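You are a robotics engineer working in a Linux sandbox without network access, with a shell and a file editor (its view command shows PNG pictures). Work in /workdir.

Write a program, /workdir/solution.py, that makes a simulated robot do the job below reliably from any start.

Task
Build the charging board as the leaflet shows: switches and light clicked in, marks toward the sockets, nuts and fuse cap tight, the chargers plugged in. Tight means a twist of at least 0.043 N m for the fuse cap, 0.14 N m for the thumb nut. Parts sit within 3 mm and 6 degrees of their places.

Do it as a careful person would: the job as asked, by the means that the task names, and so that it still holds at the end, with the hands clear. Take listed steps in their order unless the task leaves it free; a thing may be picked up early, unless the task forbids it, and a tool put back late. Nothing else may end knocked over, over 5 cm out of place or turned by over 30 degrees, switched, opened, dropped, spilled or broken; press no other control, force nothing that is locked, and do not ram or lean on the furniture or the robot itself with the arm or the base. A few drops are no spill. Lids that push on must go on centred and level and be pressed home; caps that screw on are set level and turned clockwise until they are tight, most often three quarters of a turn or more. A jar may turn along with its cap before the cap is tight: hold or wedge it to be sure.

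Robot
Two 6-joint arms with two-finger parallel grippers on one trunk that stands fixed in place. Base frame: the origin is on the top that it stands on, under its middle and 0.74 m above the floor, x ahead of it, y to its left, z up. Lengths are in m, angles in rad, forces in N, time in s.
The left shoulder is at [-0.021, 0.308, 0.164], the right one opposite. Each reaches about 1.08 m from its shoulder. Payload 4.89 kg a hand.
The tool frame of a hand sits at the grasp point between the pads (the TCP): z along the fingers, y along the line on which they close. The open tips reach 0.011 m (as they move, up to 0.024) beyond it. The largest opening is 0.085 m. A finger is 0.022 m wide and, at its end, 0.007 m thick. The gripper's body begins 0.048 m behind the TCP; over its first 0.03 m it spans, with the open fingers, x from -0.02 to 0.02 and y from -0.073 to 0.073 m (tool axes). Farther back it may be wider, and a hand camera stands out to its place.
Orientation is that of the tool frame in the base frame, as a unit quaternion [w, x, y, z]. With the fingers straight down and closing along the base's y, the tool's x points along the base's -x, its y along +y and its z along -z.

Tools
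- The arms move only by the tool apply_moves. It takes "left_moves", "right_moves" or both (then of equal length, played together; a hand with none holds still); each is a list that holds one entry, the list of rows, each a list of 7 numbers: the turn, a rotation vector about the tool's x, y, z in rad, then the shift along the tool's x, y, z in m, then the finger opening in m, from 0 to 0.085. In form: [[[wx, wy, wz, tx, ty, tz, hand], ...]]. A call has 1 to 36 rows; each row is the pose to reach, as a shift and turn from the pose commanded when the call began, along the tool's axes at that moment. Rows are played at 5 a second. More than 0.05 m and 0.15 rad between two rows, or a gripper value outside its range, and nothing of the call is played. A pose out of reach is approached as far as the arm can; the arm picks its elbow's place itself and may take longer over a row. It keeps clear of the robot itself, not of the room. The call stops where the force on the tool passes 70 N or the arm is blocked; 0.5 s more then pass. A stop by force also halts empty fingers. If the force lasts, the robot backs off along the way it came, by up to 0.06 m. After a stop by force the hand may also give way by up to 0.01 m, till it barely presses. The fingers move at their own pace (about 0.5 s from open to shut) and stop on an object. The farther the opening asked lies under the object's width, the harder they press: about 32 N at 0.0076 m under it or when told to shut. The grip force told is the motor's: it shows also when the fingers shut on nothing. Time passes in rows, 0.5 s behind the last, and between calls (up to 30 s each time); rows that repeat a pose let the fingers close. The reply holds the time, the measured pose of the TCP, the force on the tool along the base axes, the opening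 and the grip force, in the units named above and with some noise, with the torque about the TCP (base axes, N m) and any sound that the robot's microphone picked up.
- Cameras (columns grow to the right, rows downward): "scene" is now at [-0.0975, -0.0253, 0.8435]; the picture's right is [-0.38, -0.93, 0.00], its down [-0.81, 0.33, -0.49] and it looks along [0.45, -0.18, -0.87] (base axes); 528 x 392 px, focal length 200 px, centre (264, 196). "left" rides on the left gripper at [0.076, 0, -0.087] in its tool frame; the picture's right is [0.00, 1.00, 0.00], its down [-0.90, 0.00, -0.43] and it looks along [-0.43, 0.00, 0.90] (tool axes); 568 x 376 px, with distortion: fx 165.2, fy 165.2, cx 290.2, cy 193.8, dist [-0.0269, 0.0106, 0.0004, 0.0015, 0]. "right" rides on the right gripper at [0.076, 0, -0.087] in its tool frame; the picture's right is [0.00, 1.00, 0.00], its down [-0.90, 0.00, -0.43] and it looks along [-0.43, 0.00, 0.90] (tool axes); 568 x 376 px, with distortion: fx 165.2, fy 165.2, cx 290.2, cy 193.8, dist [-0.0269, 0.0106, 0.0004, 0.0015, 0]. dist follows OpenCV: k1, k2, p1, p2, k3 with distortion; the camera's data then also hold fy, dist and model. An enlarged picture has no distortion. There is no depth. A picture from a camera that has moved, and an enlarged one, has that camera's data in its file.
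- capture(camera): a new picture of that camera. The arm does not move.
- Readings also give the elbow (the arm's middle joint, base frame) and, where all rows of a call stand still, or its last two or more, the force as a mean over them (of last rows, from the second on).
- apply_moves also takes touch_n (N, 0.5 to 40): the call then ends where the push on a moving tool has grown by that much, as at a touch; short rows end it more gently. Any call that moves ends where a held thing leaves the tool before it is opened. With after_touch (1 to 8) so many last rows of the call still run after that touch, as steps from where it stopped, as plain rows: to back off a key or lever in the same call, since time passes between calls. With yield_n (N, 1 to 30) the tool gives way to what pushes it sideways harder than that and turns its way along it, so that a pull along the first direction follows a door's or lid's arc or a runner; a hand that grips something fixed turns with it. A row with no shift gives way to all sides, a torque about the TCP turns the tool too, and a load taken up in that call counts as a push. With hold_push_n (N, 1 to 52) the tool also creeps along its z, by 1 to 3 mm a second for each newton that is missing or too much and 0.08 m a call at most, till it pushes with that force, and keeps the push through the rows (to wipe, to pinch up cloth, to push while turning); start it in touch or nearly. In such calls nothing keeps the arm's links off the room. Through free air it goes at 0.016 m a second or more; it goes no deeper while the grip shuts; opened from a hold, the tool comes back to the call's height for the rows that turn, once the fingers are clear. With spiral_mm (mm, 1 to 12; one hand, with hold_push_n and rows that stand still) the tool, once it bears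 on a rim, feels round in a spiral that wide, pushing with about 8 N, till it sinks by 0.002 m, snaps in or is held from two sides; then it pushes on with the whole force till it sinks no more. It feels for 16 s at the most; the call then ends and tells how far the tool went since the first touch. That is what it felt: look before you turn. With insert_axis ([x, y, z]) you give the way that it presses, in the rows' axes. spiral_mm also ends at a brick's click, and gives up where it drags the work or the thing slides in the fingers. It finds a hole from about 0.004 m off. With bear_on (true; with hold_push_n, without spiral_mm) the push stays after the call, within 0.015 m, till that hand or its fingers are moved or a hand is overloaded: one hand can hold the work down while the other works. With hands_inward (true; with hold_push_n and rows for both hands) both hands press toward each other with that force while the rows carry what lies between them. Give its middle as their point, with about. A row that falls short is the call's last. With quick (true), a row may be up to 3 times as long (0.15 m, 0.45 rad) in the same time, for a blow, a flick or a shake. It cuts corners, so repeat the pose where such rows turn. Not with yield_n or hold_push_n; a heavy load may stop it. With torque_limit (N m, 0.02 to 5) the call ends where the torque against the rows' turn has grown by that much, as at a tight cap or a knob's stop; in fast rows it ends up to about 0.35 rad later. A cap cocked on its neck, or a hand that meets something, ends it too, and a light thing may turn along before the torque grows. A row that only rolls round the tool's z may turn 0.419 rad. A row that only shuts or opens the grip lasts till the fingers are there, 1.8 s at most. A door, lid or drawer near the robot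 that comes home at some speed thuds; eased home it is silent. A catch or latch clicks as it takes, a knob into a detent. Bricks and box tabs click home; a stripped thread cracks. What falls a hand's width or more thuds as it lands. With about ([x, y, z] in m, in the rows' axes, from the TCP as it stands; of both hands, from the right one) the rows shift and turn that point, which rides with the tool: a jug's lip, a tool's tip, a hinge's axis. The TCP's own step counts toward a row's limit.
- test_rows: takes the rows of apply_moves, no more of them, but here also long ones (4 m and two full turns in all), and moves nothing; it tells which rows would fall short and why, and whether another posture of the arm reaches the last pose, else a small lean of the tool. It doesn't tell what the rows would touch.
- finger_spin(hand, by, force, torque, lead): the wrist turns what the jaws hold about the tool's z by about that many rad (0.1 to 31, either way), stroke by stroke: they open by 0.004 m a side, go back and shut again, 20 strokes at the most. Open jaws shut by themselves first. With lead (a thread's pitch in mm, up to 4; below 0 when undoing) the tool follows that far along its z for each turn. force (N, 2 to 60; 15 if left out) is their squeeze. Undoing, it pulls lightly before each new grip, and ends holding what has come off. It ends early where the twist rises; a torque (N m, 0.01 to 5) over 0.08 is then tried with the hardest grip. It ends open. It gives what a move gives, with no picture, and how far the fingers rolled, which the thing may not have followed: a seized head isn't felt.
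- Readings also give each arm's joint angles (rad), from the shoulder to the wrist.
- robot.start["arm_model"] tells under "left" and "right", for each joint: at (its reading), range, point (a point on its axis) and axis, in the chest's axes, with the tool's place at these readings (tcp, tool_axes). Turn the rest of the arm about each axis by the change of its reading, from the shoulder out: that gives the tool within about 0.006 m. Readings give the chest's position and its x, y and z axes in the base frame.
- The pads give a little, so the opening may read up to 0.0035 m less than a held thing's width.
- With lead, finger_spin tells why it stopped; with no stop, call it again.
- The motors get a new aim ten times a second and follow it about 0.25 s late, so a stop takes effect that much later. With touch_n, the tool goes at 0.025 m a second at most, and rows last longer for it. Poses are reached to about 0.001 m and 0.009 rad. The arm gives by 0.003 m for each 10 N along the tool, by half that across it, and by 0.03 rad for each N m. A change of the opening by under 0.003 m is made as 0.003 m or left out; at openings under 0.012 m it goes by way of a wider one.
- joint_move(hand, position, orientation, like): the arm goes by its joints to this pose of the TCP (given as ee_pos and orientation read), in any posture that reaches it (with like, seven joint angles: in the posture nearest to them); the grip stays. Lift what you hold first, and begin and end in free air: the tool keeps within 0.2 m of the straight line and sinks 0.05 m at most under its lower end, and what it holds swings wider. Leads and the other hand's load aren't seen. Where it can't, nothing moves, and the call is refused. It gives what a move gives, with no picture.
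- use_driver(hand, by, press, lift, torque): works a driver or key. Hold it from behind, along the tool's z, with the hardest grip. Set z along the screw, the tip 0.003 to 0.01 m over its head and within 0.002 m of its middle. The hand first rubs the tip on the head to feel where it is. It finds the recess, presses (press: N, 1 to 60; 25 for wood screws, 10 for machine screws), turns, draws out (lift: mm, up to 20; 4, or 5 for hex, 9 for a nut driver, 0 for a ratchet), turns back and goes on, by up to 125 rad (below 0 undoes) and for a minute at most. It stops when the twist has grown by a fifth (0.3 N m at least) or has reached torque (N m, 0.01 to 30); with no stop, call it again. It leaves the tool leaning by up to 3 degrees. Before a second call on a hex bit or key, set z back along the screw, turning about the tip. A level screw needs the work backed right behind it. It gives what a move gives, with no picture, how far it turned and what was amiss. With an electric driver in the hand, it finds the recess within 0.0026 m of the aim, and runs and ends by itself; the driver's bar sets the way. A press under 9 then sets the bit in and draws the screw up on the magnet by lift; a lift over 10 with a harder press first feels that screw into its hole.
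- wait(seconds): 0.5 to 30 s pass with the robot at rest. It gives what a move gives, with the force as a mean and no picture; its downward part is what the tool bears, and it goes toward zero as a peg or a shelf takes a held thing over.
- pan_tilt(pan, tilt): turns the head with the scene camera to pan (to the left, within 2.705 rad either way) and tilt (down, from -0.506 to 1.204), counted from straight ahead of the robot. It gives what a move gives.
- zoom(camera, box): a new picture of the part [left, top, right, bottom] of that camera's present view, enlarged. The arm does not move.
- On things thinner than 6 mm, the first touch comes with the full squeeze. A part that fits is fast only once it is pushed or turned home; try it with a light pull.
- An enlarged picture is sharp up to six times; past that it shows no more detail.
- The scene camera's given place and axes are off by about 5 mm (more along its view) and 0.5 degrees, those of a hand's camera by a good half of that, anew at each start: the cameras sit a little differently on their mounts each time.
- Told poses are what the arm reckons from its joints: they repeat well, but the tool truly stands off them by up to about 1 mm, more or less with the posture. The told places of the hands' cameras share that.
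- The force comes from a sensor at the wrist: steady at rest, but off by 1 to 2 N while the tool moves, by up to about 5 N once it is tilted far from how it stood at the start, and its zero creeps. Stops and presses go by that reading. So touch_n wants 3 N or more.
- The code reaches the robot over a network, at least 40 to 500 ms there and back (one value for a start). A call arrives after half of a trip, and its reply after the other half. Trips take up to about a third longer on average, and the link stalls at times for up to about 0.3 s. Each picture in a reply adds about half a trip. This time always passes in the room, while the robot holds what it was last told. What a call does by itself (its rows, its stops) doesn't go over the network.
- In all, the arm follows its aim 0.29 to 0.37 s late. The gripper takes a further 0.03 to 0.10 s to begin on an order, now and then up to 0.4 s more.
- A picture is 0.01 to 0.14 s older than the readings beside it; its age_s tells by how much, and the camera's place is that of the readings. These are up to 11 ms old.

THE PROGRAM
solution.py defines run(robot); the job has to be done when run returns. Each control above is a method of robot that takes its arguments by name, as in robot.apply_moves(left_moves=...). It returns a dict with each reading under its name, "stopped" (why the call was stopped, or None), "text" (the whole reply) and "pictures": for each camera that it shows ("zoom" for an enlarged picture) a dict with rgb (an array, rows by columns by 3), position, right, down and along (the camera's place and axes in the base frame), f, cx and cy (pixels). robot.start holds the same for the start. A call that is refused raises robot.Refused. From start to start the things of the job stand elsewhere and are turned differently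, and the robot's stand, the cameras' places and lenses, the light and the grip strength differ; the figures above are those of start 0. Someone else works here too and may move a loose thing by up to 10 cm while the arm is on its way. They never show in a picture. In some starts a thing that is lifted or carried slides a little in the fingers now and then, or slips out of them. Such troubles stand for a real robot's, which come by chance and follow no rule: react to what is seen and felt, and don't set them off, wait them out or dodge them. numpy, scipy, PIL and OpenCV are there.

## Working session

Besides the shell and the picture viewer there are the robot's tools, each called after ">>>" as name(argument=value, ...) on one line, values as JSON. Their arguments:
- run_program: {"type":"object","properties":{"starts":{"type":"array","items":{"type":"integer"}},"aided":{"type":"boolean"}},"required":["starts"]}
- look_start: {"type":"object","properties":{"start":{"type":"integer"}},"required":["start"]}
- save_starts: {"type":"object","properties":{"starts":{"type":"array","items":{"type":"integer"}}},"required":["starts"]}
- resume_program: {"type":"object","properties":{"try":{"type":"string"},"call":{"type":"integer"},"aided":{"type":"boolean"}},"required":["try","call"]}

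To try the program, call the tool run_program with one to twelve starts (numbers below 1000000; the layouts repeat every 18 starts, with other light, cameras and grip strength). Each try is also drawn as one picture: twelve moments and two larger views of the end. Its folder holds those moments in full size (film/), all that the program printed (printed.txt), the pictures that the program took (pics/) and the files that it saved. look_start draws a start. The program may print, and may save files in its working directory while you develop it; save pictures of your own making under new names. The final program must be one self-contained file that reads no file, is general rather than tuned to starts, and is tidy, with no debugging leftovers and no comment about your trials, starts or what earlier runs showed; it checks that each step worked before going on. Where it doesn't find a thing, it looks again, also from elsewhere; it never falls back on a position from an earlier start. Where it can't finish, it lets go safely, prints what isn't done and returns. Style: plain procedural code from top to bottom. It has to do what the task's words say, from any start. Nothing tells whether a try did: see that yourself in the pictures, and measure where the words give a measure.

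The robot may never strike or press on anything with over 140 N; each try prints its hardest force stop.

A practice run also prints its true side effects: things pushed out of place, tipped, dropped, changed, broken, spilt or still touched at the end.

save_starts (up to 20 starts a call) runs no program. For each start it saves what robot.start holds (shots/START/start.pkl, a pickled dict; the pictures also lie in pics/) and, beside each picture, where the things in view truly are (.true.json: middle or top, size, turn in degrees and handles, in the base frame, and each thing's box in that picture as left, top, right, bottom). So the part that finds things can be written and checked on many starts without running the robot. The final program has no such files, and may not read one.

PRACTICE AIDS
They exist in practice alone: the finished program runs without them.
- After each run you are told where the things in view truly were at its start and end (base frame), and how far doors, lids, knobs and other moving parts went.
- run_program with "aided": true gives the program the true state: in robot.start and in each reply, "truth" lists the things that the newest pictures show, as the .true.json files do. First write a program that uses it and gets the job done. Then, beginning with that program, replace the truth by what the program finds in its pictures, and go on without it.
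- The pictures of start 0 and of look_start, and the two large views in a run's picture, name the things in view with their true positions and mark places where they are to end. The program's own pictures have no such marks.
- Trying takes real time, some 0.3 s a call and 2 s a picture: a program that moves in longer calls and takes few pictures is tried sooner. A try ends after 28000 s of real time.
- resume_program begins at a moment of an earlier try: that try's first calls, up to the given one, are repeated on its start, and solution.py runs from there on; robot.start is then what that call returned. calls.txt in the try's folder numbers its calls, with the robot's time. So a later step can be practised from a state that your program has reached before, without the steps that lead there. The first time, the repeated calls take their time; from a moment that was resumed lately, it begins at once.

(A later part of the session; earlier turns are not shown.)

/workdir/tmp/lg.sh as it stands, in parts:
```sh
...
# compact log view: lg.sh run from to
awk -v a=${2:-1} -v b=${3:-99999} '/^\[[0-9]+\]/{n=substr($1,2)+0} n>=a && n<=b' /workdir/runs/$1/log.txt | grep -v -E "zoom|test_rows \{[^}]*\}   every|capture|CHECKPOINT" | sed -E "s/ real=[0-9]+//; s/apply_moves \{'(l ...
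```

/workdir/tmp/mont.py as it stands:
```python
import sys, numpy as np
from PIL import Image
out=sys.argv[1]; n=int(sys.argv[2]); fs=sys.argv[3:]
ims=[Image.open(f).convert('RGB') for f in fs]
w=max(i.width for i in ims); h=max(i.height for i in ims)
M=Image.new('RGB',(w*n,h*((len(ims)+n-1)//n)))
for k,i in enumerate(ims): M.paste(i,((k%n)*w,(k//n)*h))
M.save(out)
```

```bash
cd /workdir && awk '/INJECTED MOVE/{p=1} p' runs/026_start56/log.txt | grep -E "^    " | grep -v -E "CHECKPOINT|plan " | cut -c1-210 | head -70
```

```text
    INJECTED MOVE base true [ 364.55 -343.88    0.  ] rot [  0.     0.   -45.08] by 0.06944601156648267 -0.018695989362912245
    STEP 1 ('socket', (0, 33, 18))
    PRINT socket at (0, 33) mm
    inspect socket True at [ 0.1933 -0.4168  0.015 ] up [0. 0. 1.] moved [-0.47  1.95  0.  ] rot [ 0.    0.   -0.21] sup 0.99
    took socket in hand [-0.87 -0.82  1.58] rot [ 0.01  0.04 -0.2 ] sup 0.90 TRUE d=[-0.2  1.3  0.7] z=[0.0, 0.03] tilt=0
    sight socket in hand [-0.04 -0.02 -0.05] rot [ 0.07  0.05 -0.2 ] sup 0.93 
    off [ 0.27 -0.69 -0.39] rot [ 0.01 -0.3  -0.14]
    inspect socket True at [ 0.3397 -0.4794  0.015 ] up [0. 0. 1.] moved [ 0.58 -0.23 -0.  ] rot [ 0.    0.   -0.15] sup 0.95
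    took socket in hand [-0.   -0.92  0.2 ] rot [ 0.03  0.01 -0.02] sup 0.97 TRUE d=[-0.2  1.3  0.3] z=[0.0, 0.03] tilt=0
    sight socket in hand [ 0.03  0.01 -0.01] rot [ 0.01 -0.04 -0.01] sup 0.96 carrier moved [ -5.45 -35.19   0.  ] rot [ 0.    0.   -4.81] sup 0.97
    sight socket in hand [ 0.09 -0.   -0.04] rot [-0.01 -0.03  0.05] sup 0.94 carrier moved [ 0.23 -0.24  0.  ] rot [0.   0.   0.08] sup 0.95
    off [-0.57  0.99 -0.02] rot [-0.17  0.22  0.25]
    off [-0.31  1.31 -0.12] rot [-0.02  0.16  0.25]
    proud socket -0.0 sup 1.00 TRUE d=[-0.6  0.8 -0. ] z=[0.018, 0.048] tilt=0
    STEP 2 ('socket', (60, 33, 18))
    PRINT socket at (60, 33) mm
    inspect socket True at [ 0.2507 -0.101   0.015 ] up [0. 0. 1.] moved [-0.06 -1.02  0.  ] rot [0.   0.   0.46] sup 1.00
    took socket in hand [ 1.   -0.93  0.8 ] rot [ 0.    0.04 -0.15] sup 0.98 TRUE d=[-0.1  1.4  0.1] z=[0.0, 0.03] tilt=0
    sight socket in hand [-0.01 -0.01 -0.  ] rot [-0.01 -0.03 -0.  ] sup 0.95 carrier moved [ 0.04 -0.04  0.  ] rot [ 0.    0.   -0.05] sup 0.78
    sight socket in hand [-0.01  0.01 -0.02] rot [ 0.01  0.04 -0.05] sup 0.94 carrier moved [-0.36 -0.14  0.  ] rot [0.   0.   0.02] sup 0.76
    off [-0.16  1.72 -0.04] rot [ 0.04 -0.16  0.2 ]
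    off [-0.03  1.76 -0.14] rot [-0.01 -0.05  0.2 ]
    proud socket 0.3 sup 0.99 TRUE d=[ 0.2  1.6 -0. ] z=[0.018, 0.048] tilt=0
    STEP 3 ('socket', (120, 33, 18))
    PRINT socket at (120, 33) mm
    inspect socket True at [ 0.1077 -0.0553  0.015 ] up [0. 0. 1.] moved [1.3  1.36 0.  ] rot [0.  0.  0.1] sup 1.00
    took socket in hand [-0.14 -0.88  0.81] rot [-0.03 -0.    0.06] sup 0.98 TRUE d=[-0.2  0.7  0.3] z=[0.0, 0.03] tilt=0
    sight socket in hand [-0.04 -0.02 -0.01] rot [-0.02 -0.04  0.03] sup 0.99 carrier moved [0. 0. 0.] rot [0. 0. 0.] sup 0.42
    PRINT   trouble: the base is not where it was seen
    off [-564.7   -10.32  -18.06] rot [ -0.13   0.15 157.42]
    inspect socket True at [ 0.1083 -0.0561  0.0149] up [-0.  0.  1.] moved [-0.25  1.03 -0.  ] rot [ 0.   -0.   -0.05] sup 1.00
    took socket in hand [ 0.16 -0.89  0.86] rot [-0.   -0.03 -0.04] sup 0.99 TRUE d=[0.  0.8 0.4] z=[0.0, 0.03] tilt=0
    sight socket in hand [-0.07  0.01 -0.02] rot [-0.01 -0.04  0.02] sup 0.99 carrier moved [0. 0. 0.] rot [0. 0. 0.] sup 0.44
    PRINT   trouble: the base is not where it was seen
    off [-564.47  -10.93  -17.6 ] rot [  0.04   0.14 157.53]
    survey missing {}
    inspect socket True at [ 0.108  -0.0571  0.015 ] up [0. 0. 1.] moved [-0.66  1.17 -0.4 ] rot [-0.11  0.01 -0.15] sup 1.00
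    took socket in hand [ 0.21 -0.93  0.28] rot [-0.04 -0.02  0.07] sup 0.99 TRUE d=[-0.8  0.   0.4] z=[0.0, 0.03] tilt=0
    sight socket in hand [-0.07  0.02 -0.03] rot [-0.04  0.02  0.08] sup 0.99 carrier moved [0. 0. 0.] rot [0. 0. 0.] sup 0.43
    PRINT   trouble: the base is not where it was seen
    off [-563.43  -11.04  -18.02] rot [  0.35  -0.28 157.47]
    inspect socket True at [ 0.1086 -0.0575  0.015 ] up [0. 0. 1.] moved [-0.83  1.42  0.02] rot [ 0.15  0.28 -0.05] sup 1.00
    took socket in hand [-0.26 -0.9   0.32] rot [ 0.02 -0.05 -0.12] sup 0.99 TRUE d=[-0.4  1.   0.1] z=[0.0, 0.03] tilt=0
    sight socket in hand [-0.01  0.03 -0.01] rot [ 0.   -0.1  -0.04] sup 0.99 carrier moved [0. 0. 0.] rot [0. 0. 0.] sup 0.43
    PRINT   trouble: the base is not where it was seen
    off [-563.21  -11.47  -17.97] rot [  0.2   -0.07 157.78]
    inspect socket True at [ 0.1087 -0.0576  0.015 ] up [0. 0. 1.] moved [-0.57  1.09 -0.02] rot [ 0.02  0.15 -0.05] sup 1.00
    took socket in hand [-0.68 -0.89  0.38] rot [-0.02  0.05  0.04] sup 0.99 TRUE d=[-0.6  0.   0.4] z=[0.0, 0.03] tilt=0
    sight socket in hand [ 0.01 -0.   -0.04] rot [-0.01 -0.01  0.06] sup 0.99 carrier moved [0. 0. 0.] rot [0. 0. 0.] sup 0.43
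    PRINT   trouble: the base is not where it was seen
    off [-563.06  -11.7   -17.91] rot [  0.26   0.18 157.52]
    PRINT FAILED ('socket', (120, 33, 18))
    STEP 4 ('main switch', (-112, -37, 18))
    PRINT main switch at (-112, -37) mm
    inspect main switch True at [0.223 0.082 0.017] up [0. 0. 1.] moved [-0.05 -2.6   0.  ] rot [ 0.    0.   -0.07] sup 0.99
    took main switch in hand [-0.03 -0.9   0.27] rot [-0.01  0.   -0.03] sup 1.00 TRUE d=[-0.6  0.4  0.3] z=[0.0, 0.034] tilt=0
    sight main switch in hand [-0.12  0.01  0.02] rot [0.   0.03 0.01] sup 0.99 carrier moved [-0.15  0.18  0.  ] rot [0.   0.   0.06] sup 0.63
    sight main switch in hand [0.08 0.01 0.01] rot [ 0.02 -0.   -0.02] sup 0.98 carrier moved [-0.03 -0.23  0.  ] rot [ 0.    0.   -0.03] sup 0.62
    off [-1.08  1.51 17.67] rot [-0.23 -0.01 -0.03]
    off [ 1.66  1.38 17.67] rot [ 0.02  0.01 -0.76]
    sight main switch in hand [-0.1  -0.06  0.01] rot [ 0.01 -0.03  0.  ] sup 0.97 carrier moved [ 0.25 -0.52  0.  ] rot [ 0.    0.   -0.32] sup 0.63
    off [-1.63  0.49 17.36] rot [-0.    0.02 -0.44]
    off [-2.03  1.1  17.36] rot [-0.32  0.15 -0.8 ]
    sight main switch in hand [-0.2  -0.01 -0.01] rot [-0.02  0.    0.04] sup 0.97 carrier moved [-0.07 -0.34  0.  ] rot [ 0.    0.   -0.03] sup 0.66
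    off [-1.    1.12 17.28] rot [-0.12  0.3   0.01]
    off [ 1.7   5.37 16.87] rot [-0.06  0.15 -0.1 ]
    PRINT   trouble: it does not go in
    off [-350.48  236.17  -18.83] rot [  -0.08    0.18 -119.72]
    inspect main switch True at [0.2227 0.0816 0.0162] up [-0. -0.  1.] moved [1.29 0.65 0.  ] rot [ 0.    0.   -0.14] sup 1.00
    took main switch in hand [-0.44 -0.93  0.67] rot [-0.01 -0.07 -0.01] sup 1.00 TRUE d=[-0.3  0.   1. ] z=[0.0, 0.034] tilt=0
```

```bash
cd /workdir && sed -n '199,258p' runs/026_start64/log.txt | grep -E "^    " | cut -c1-200 | head -24; echo; sed -n '301,399p' runs/026_start69/log.txt | grep -E "^    " | cut -c1-200 | head -24; echo;  sed -n '812,930p' runs/026_start64/log.txt | grep -E "^    " | grep -v "plan " | cut -c1-200 | head -34; echo; grep -h "^    sight" runs/025*/log.txt runs/024*/log.txt | grep carrier | awk '{print $NF}' | sort | awk '{a[NR]=$1} END{print NR,a[1],a[2],a[3],a[int(NR*.05)],a[int(NR*.1)],a[int(NR*.25)],a[int(NR*.5)]}'
```

```text
    INJECTED DROP socket [0.1045 0.0483 0.0912]
    PRINT   trouble: injected drop
    found []
    plan socket [ 0.4704 -0.4066  0.0496] 1.5s None
    inspect socket True at [ 0.4705 -0.4068  0.0496] up [-0.4  0.4  0.8] moved [ 0.2  -0.11  0.16] rot [-0.06  0.01  0.14] sup 0.98
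    plan socket [ 0.4705 -0.4068  0.0496] 1.4s None
    PRINT   trouble: no grip is free on the socket
    survey missing {}
    plan socket [ 0.4705 -0.4068  0.0496] 1.2s None
    inspect socket True at [ 0.4703 -0.4075  0.0496] up [-0.4  0.4  0.8] moved [ 0.06 -0.59  0.39] rot [-0.09  0.14 -0.37] sup 0.90
    plan socket [ 0.4703 -0.4075  0.0496] 0.0s ('right', 'FINAL', 'tilt 34', 'up then 1', 'w 44 o 53 cost 18.2')
    inspect socket True at [ 0.4706 -0.4068  0.0492] up [-0.4  0.4  0.8] moved [ 0.22  0.38 -0.7 ] rot [-0.4  -0.57  0.17] sup 1.00
    plan socket [ 0.4706 -0.4068  0.0492] 1.2s None
    PRINT   trouble: no grip is free on the socket
    plan socket [ 0.4706 -0.4068  0.0492] 1.2s None
    inspect socket True at [ 0.4706 -0.4068  0.0494] up [-0.4  0.4  0.8] moved [-0.22  0.18  0.14] rot [0.45 0.41 0.22] sup 0.98
    plan socket [ 0.4706 -0.4068  0.0494] 1.2s None
    PRINT   trouble: no grip is free on the socket
    plan socket [ 0.4706 -0.4068  0.0494] 1.2s None
    inspect socket True at [ 0.4704 -0.4069  0.0492] up [-0.4  0.4  0.8] moved [-0.   -0.29 -0.08] rot [ 0.01 -0.03  0.  ] sup 0.96
    plan socket [ 0.4704 -0.4069  0.0492] 1.2s None
    PRINT   trouble: no grip is free on the socket
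    PRINT FAILED ('socket', (120, 33, 18))

    INJECTED DROP main switch [-0.112 -0.037  0.093]
    PRINT   trouble: injected drop
    found []
    plan main switch [ 0.2348 -0.2709  0.0473] 1.3s None
    inspect main switch True at [ 0.235  -0.2706  0.0475] up [-0.4  0.4  0.8] moved [-0.16  0.38  0.01] rot [-0.15  0.14  0.  ] sup 0.98
    plan main switch [ 0.235  -0.2706  0.0475] 1.3s None
    PRINT   trouble: no grip is free on the main switch
    survey missing {'main switch': 1}
    survey missing {'main switch': 1}
    survey missing {'main switch': 1}
    found []
    found []
    found []
    found [('main switch', [0.233, -0.268, 0.046])]
    plan main switch [ 0.2332 -0.2677  0.0459] 1.4s None
    inspect main switch True at [ 0.235  -0.2707  0.0476] up [-0.4  0.4  0.8] moved [ 2.23 -0.5   3.38] rot [-1.61 -0.57 -0.65] sup 0.97
    plan main switch [ 0.235  -0.2707  0.0476] 1.4s None
    PRINT   trouble: no grip is free on the main switch
    plan main switch [ 0.235  -0.2707  0.0476] 1.5s None
    inspect main switch True at [ 0.2351 -0.2703  0.0475] up [-0.4  0.4  0.8] moved [-0.11  0.22 -0.29] rot [ 0.06 -0.   -0.02] sup 0.98
    plan main switch [ 0.2351 -0.2703  0.0475] 1.3s None
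    PRINT   trouble: no grip is free on the main switch
    plan main switch [ 0.2351 -0.2703  0.0475] 1.4s None
    inspect main switch True at [ 0.2352 -0.2704  0.0476] up [-0.4  0.4  0.8] moved [0.06 0.03 0.17] rot [-0.04  0.    0.03] sup 0.97

    INJECTED MOVE base true [ 363.9  -342.57    0.  ] rot [  0.    0.  -45.5] by 0.04506441865575503 -0.0314857178516196
    STEP 14 ('fuse cap', (-115, 33, 45))
    CHECKPOINT 14 call 531
    PRINT fuse cap at (-115, 33) mm
    inspect fuse cap True at [ 0.2224 -0.4945  0.0095] up [0. 0. 1.] moved [-1.3   0.27  0.  ] rot [ 0.    0.   -1.51] sup 0.90
    took fuse cap in hand [ 0.21  0.99 -0.65] rot [0.01 0.   0.01] sup 0.84 TRUE d=[ 0.7 -0.3 -0.1] z=[0.0, 0.019] tilt=0
    sight fuse cap in hand [ 0.04  0.04 -0.  ] rot [-0. -0. -0.] sup 0.94 
    off [-0.91  0.27 -0.28] rot [0.17 0.01 0.07]
    inspect fuse cap True at [ 0.3398 -0.4797  0.0095] up [0. 0. 1.] moved [-0.05  0.3  -0.  ] rot [ 0.    0.   -0.46] sup 1.00
    took fuse cap in hand [ 0.23  1.03 -0.32] rot [ 0.   -0.01 -0.  ] sup 0.93 TRUE d=[ 0.1 -0.6 -0.1] z=[0.0, 0.019] tilt=0
    INJECTED DROP fuse cap [-0.082   0.0088  0.088 ]
    PRINT   trouble: injected drop
    found []
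    inspect fuse cap True at [ 0.3815 -0.2847  0.0575] up [ 0.3 -0.2  1. ] moved [-25.02 -25.38  48.47] rot [-11.24 -14.36 -14.73] sup 0.97
    inspect fuse cap True at [ 0.3821 -0.2852  0.0572] up [ 0.3 -0.2  1. ] moved [ 0.59 -0.17 -0.5 ] rot [-0.01  0.29  1.19] sup 0.94
    took fuse cap in hand [-1.07  0.43 -0.15] rot [ 0.01  2.38 -0.  ] sup 0.66 TRUE d=[-0.7 -1.9 -1.5] z=[0.043, 0.069] tilt=161
    sight fuse cap in hand [0.27 0.54 0.01] rot [ 0.    0.02 -0.  ] sup 0.96 carrier moved [0. 0. 0.] rot [0. 0. 0.] sup 0.26
    PRINT   trouble: the base is not where it was seen
    off [ -4.84 -45.91   3.04] rot [-11.46  16.63  19.49]
    survey missing {'socket': 1}
    inspect fuse cap True at [ 0.3817 -0.2855  0.057 ] up [-0.3 -0.2  0.9] moved [ 0.64 -1.31  0.06] rot [-2.77 -2.27  1.38] sup 0.95
    inspect fuse cap True at [ 0.3822 -0.2855  0.0577] up [-0.3 -0.1  0.9] moved [-0.34 -0.54  0.55] rot [0.2  0.69 7.51] sup 0.87
    inspect fuse cap True at [ 0.3821 -0.2856  0.0577] up [-0.3 -0.1  1. ] moved [ 0.24  0.4  -0.04] rot [ 1.59 -1.78  1.02] sup 0.92
    took fuse cap in hand [ 0.01  0.43 -0.81] rot [ 0.   -0.12 -0.  ] sup 0.69 TRUE d=[-0.7 -1.1 -1.1] z=[0.045, 0.071] tilt=163
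    sight fuse cap in hand [-0.    0.62  0.  ] rot [0.   0.01 0.  ] sup 0.90 carrier moved [-1.25 -0.43  0.  ] rot [ 0.    0.   -0.42] sup 0.88
    sight fuse cap in hand [ 0.05  0.   -0.  ] rot [-0.   -0.01  0.  ] sup 0.90 carrier moved [-0.15  0.37  0.  ] rot [0.   0.   0.28] sup 0.82
    off [-1.23  1.03 12.89] rot [ 0.34  0.27 -0.07]
    off [-1.31  2.59 12.48] rot [-0.32 -0.25 -0.44]

334 0.64 0.64 0.68 0.76 0.79 0.86 0.97
```

```bash
cd /workdir && ls runs/026_start64/0[56]*.jpg | tr '\n' ' '; ls runs/026_start64/01[23]*.jpg runs/026_start69/0[12]*inspect.jpg | tr '\n' ' '; sed -n '930,1044p' runs/026_start64/log.txt | grep -E "^    " | grep -E "inspect|took|PRINT" | cut -c1-200 | head -34
```

```text
runs/026_start64/0503_took.jpg runs/026_start64/0506_sight.jpg runs/026_start64/0508_sight.jpg runs/026_start64/0514_done.jpg runs/026_start64/0517_inspect.jpg runs/026_start64/0521_took.jpg runs/026_start64/0524_sight.jpg runs/026_start64/0526_sight.jpg runs/026_start64/0531_done.jpg runs/026_start64/0534_inspect.jpg runs/026_start64/0538_took.jpg runs/026_start64/0541_sight.jpg runs/026_start64/0547_inspect.jpg runs/026_start64/0551_took.jpg runs/026_start64/0561_wide.jpg runs/026_start64/0564_inspect.jpg runs/026_start64/0567_inspect.jpg runs/026_start64/0571_took.jpg runs/026_start64/0574_sight.jpg runs/026_start64/0591_survey.jpg runs/026_start64/0594_inspect.jpg runs/026_start64/0597_inspect.jpg runs/026_start64/0600_inspect.jpg runs/026_start64/0604_took.jpg runs/026_start64/0607_sight.jpg runs/026_start64/0609_sight.jpg runs/026_start64/0614_sight.jpg runs/026_start64/0619_sight.jpg runs/026_start64/0630_inspect.jpg runs/026_start64/0634_took.jpg runs/026_start64/0637_sight.jpg runs/026_start64/0639_sight.jpg runs/026_start64/0644_sight.jpg runs/026_start64/0649_sight.jpg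 runs/026_start64/0660_inspect.jpg runs/026_start64/0664_took.jpg runs/026_start64/0667_sight.jpg runs/026_start64/0669_sight.jpg runs/026_start64/0674_sight.jpg runs/026_start64/0679_sight.jpg runs/026_start64/0690_inspect.jpg runs/026_start64/0691_wide.jpg runs/026_start64/0694_inspect.jpg runs/026_start64/0698_took.jpg runs/026_start64/0129_adjust.jpg runs/026_start64/0132_inspect.jpg runs/026_start64/0136_took.jpg runs/026_start69/0109_inspect.jpg runs/026_start69/0127_inspect.jpg runs/026_start69/0144_inspect.jpg runs/026_start69/0162_inspect.jpg runs/026_start69/0170_inspect.jpg runs/026_start69/0187_inspect.jpg runs/026_start69/0206_inspect.jpg runs/026_start69/0225_inspect.jpg runs/026_start69/0280_inspect.jpg runs/026_start69/0283_inspect.jpg runs/026_start69/0286_inspect.jpg runs/026_start69/0289_inspect.jpg     PRINT   trouble: it does not go in
    inspect fuse cap True at [ 0.3825 -0.2854  0.0577] up [-0.3  0.1  1. ] moved [-1.38 -1.92  2.17] rot [-0.44 -0.18  3.01] sup 0.94
    took fuse cap in hand [ 0.49  0.37 -1.05] rot [ 0.01  0.49 -0.  ] sup 0.64 TRUE d=[-0.4 -1.4 -2. ] z=[0.044, 0.07] tilt=164
    PRINT   trouble: it does not go in
    inspect fuse cap True at [ 0.3823 -0.2842  0.0576] up [-0.3  0.1  0.9] moved [ 0.7  -1.74  1.46] rot [0.76 0.44 5.12] sup 0.96
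    took fuse cap in hand [ 0.6   0.04 -1.38] rot [ 0.01 -3.59  0.01] sup 0.53 TRUE d=[-1.2 -1.1 -0.3] z=[0.047, 0.072] tilt=167
    PRINT   trouble: it does not go in
    PRINT FAILED ('fuse cap', (-115, 33, 45))
```

```bash
cd /workdir && R=runs/026_start64; ls $R/01[4-9]*.jpg | head -5; python tmp/mont.py tmp/m.png 2 $R/0547_inspect.jpg $R/0567_inspect.jpg $(ls $R/01[4-9]*inspect.jpg | head -1) runs/026_start69/0225_inspect.jpg
```

```text
runs/026_start64/0146_wide.jpg
runs/026_start64/0149_inspect.jpg
runs/026_start64/0161_survey.jpg
runs/026_start64/0164_inspect.jpg
runs/026_start64/0169_inspect.jpg
```

View /workdir/tmp/m.png

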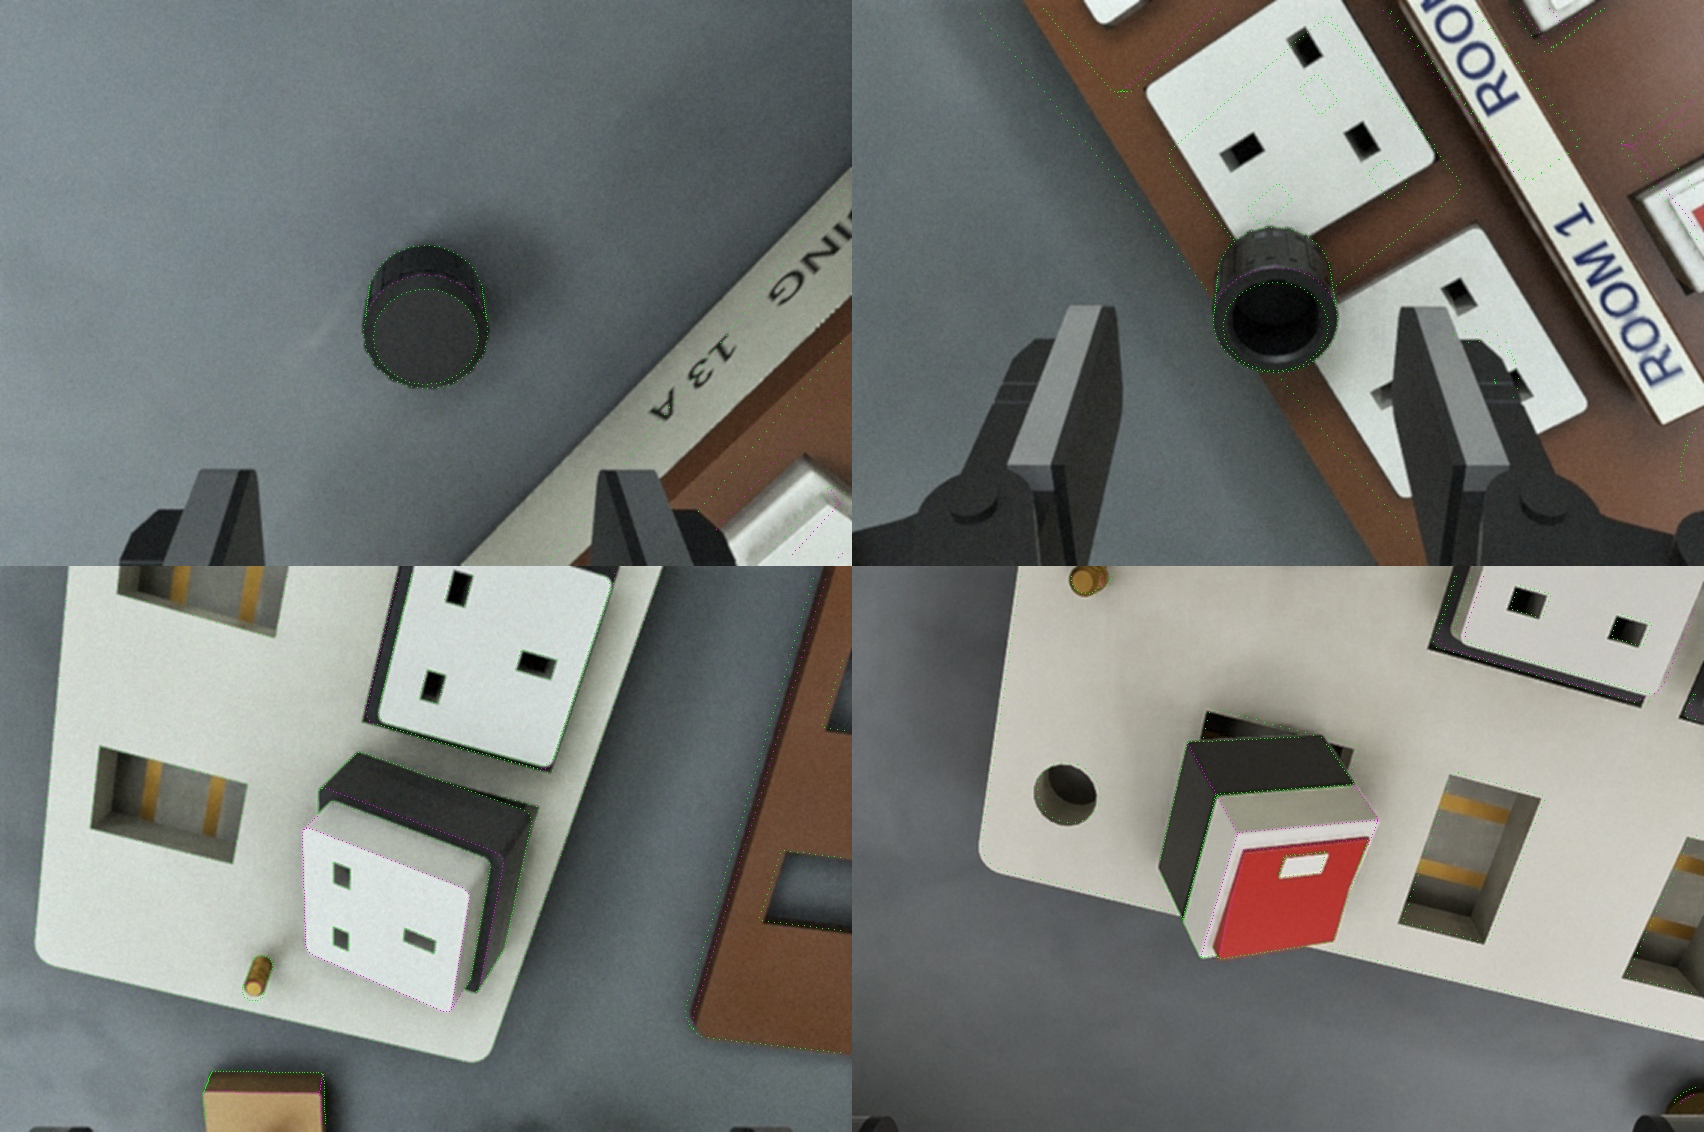

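```bash
cd /workdir && for f in runs/*/log.txt; do grep -H -E "^\[.*held thing left" $f | sed -E "s/ real=[0-9]+//; s/F=.*STOP//; s/the commanded.*one//; s/\/log.txt//" | cut -c1-200; done; ls runs/*/log.txt | wc -l; grep -h -c "^    took" runs/*/log.txt | paste -sd+ | bc; grep -H "slipped out" runs/*/log.txt | head
```

```text
runs/013_start8:[77] t=144.4 apply_moves {'right_moves': 3} p=[ 0.2059 -0.2216  0.1088]  stopped in row 3 (right hand): the held thing left the tool; 
runs/014_start8:[49] t=99.3 apply_moves {'right_moves': 21} p=[ 0.2993 -0.1359  0.1206]  stopped in row 15 (right hand): the held thing left the tool; 
runs/018_start0:[81] t=181.4 apply_moves {'left_moves': 11} p=[ 0.1995 -0.1993  0.1134]  stopped in row 5 (left hand): the held thing left the tool; 
runs/018_start0:[736] t=1404.1 apply_moves {'right_moves': 12} p=[ 0.4792 -0.2073  0.1102]  stopped in row 5 (right hand): the held thing left the tool; 
runs/018_start4:[524] t=872.9 apply_moves {'left_moves': 12} p=[ 0.5031 -0.2099  0.1093]  stopped in row 5 (left hand): the held thing left the tool; 
runs/018_start4:[789] t=1667.2 apply_moves {'right_moves': 10, 'hold_push_n': 8, 'spiral_mm': 3} p=[ 0.3378 -0.2918  0.134 ]  stopped in row 10 (right hand): the held thing left the tool; 
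runs/019_start40:[505] t=1291.0 apply_moves {'right_moves': 27} p=[ 0.5083 -0.4495  0.1337]  stopped in row 16 (right hand): the held thing left the tool; 
runs/021_start48:[110] t=214.7 apply_moves {'right_moves': 20} p=[0.0888 0.2524 0.1229]  stopped in row 7 (right hand): the held thing left the tool; 
runs/021_start48:[452] t=900.4 apply_moves {'right_moves': 11} p=[ 0.2164 -0.1894  0.1231]  stopped in row 11 (right hand): the held thing left the tool; 
runs/023_start47:[178] t=452.2 apply_moves {'right_moves': 3} p=[ 0.3892 -0.1803  0.084 ]  stopped in row 3 (right hand): the held thing left the tool; 
runs/023_start49:[158] t=316.2 apply_moves {'right_moves': 13} p=[ 0.4716 -0.3246  0.0984]  stopped in row 5 (right hand): the held thing left the tool; 
runs/023_start53:[545] t=1262.1 apply_moves {'left_moves': 11} p=[0.4542 0.2579 0.1311]  stopped in row 5 (left hand): the held thing left the tool; 
runs/024_start54:[403] t=898.8 apply_moves {'right_moves': 10} p=[ 0.5024 -0.5582  0.1145]  stopped in row 6 (right hand): the held thing left the tool; 
runs/024_start54:[417] t=919.3 apply_moves {'right_moves': 22} p=[ 0.5246 -0.6631  0.1038]  stopped in row 5 (right hand): the held thing left the tool; 
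runs/024_start54:[462] t=995.5 apply_moves {'right_moves': 22} p=[ 0.5034 -0.5883  0.1128]  stopped in row 7 (right hand): the held thing left the tool; 
runs/026_start69:[440] t=819.8 apply_moves {'right_moves': 25} p=[ 0.5427 -0.4795  0.1059]  stopped in row 5 (right hand): the held thing left the tool; 
runs/026_start69:[643] t=1168.4 apply_moves {'right_moves': 10} p=[ 0.5009 -0.3209  0.0969]  stopped in row 5 (right hand): the held thing left the tool; 
63
runs/018_start4/log.txt:    PRINT white charger: the white charger has slipped outbash: bc: command not found
```

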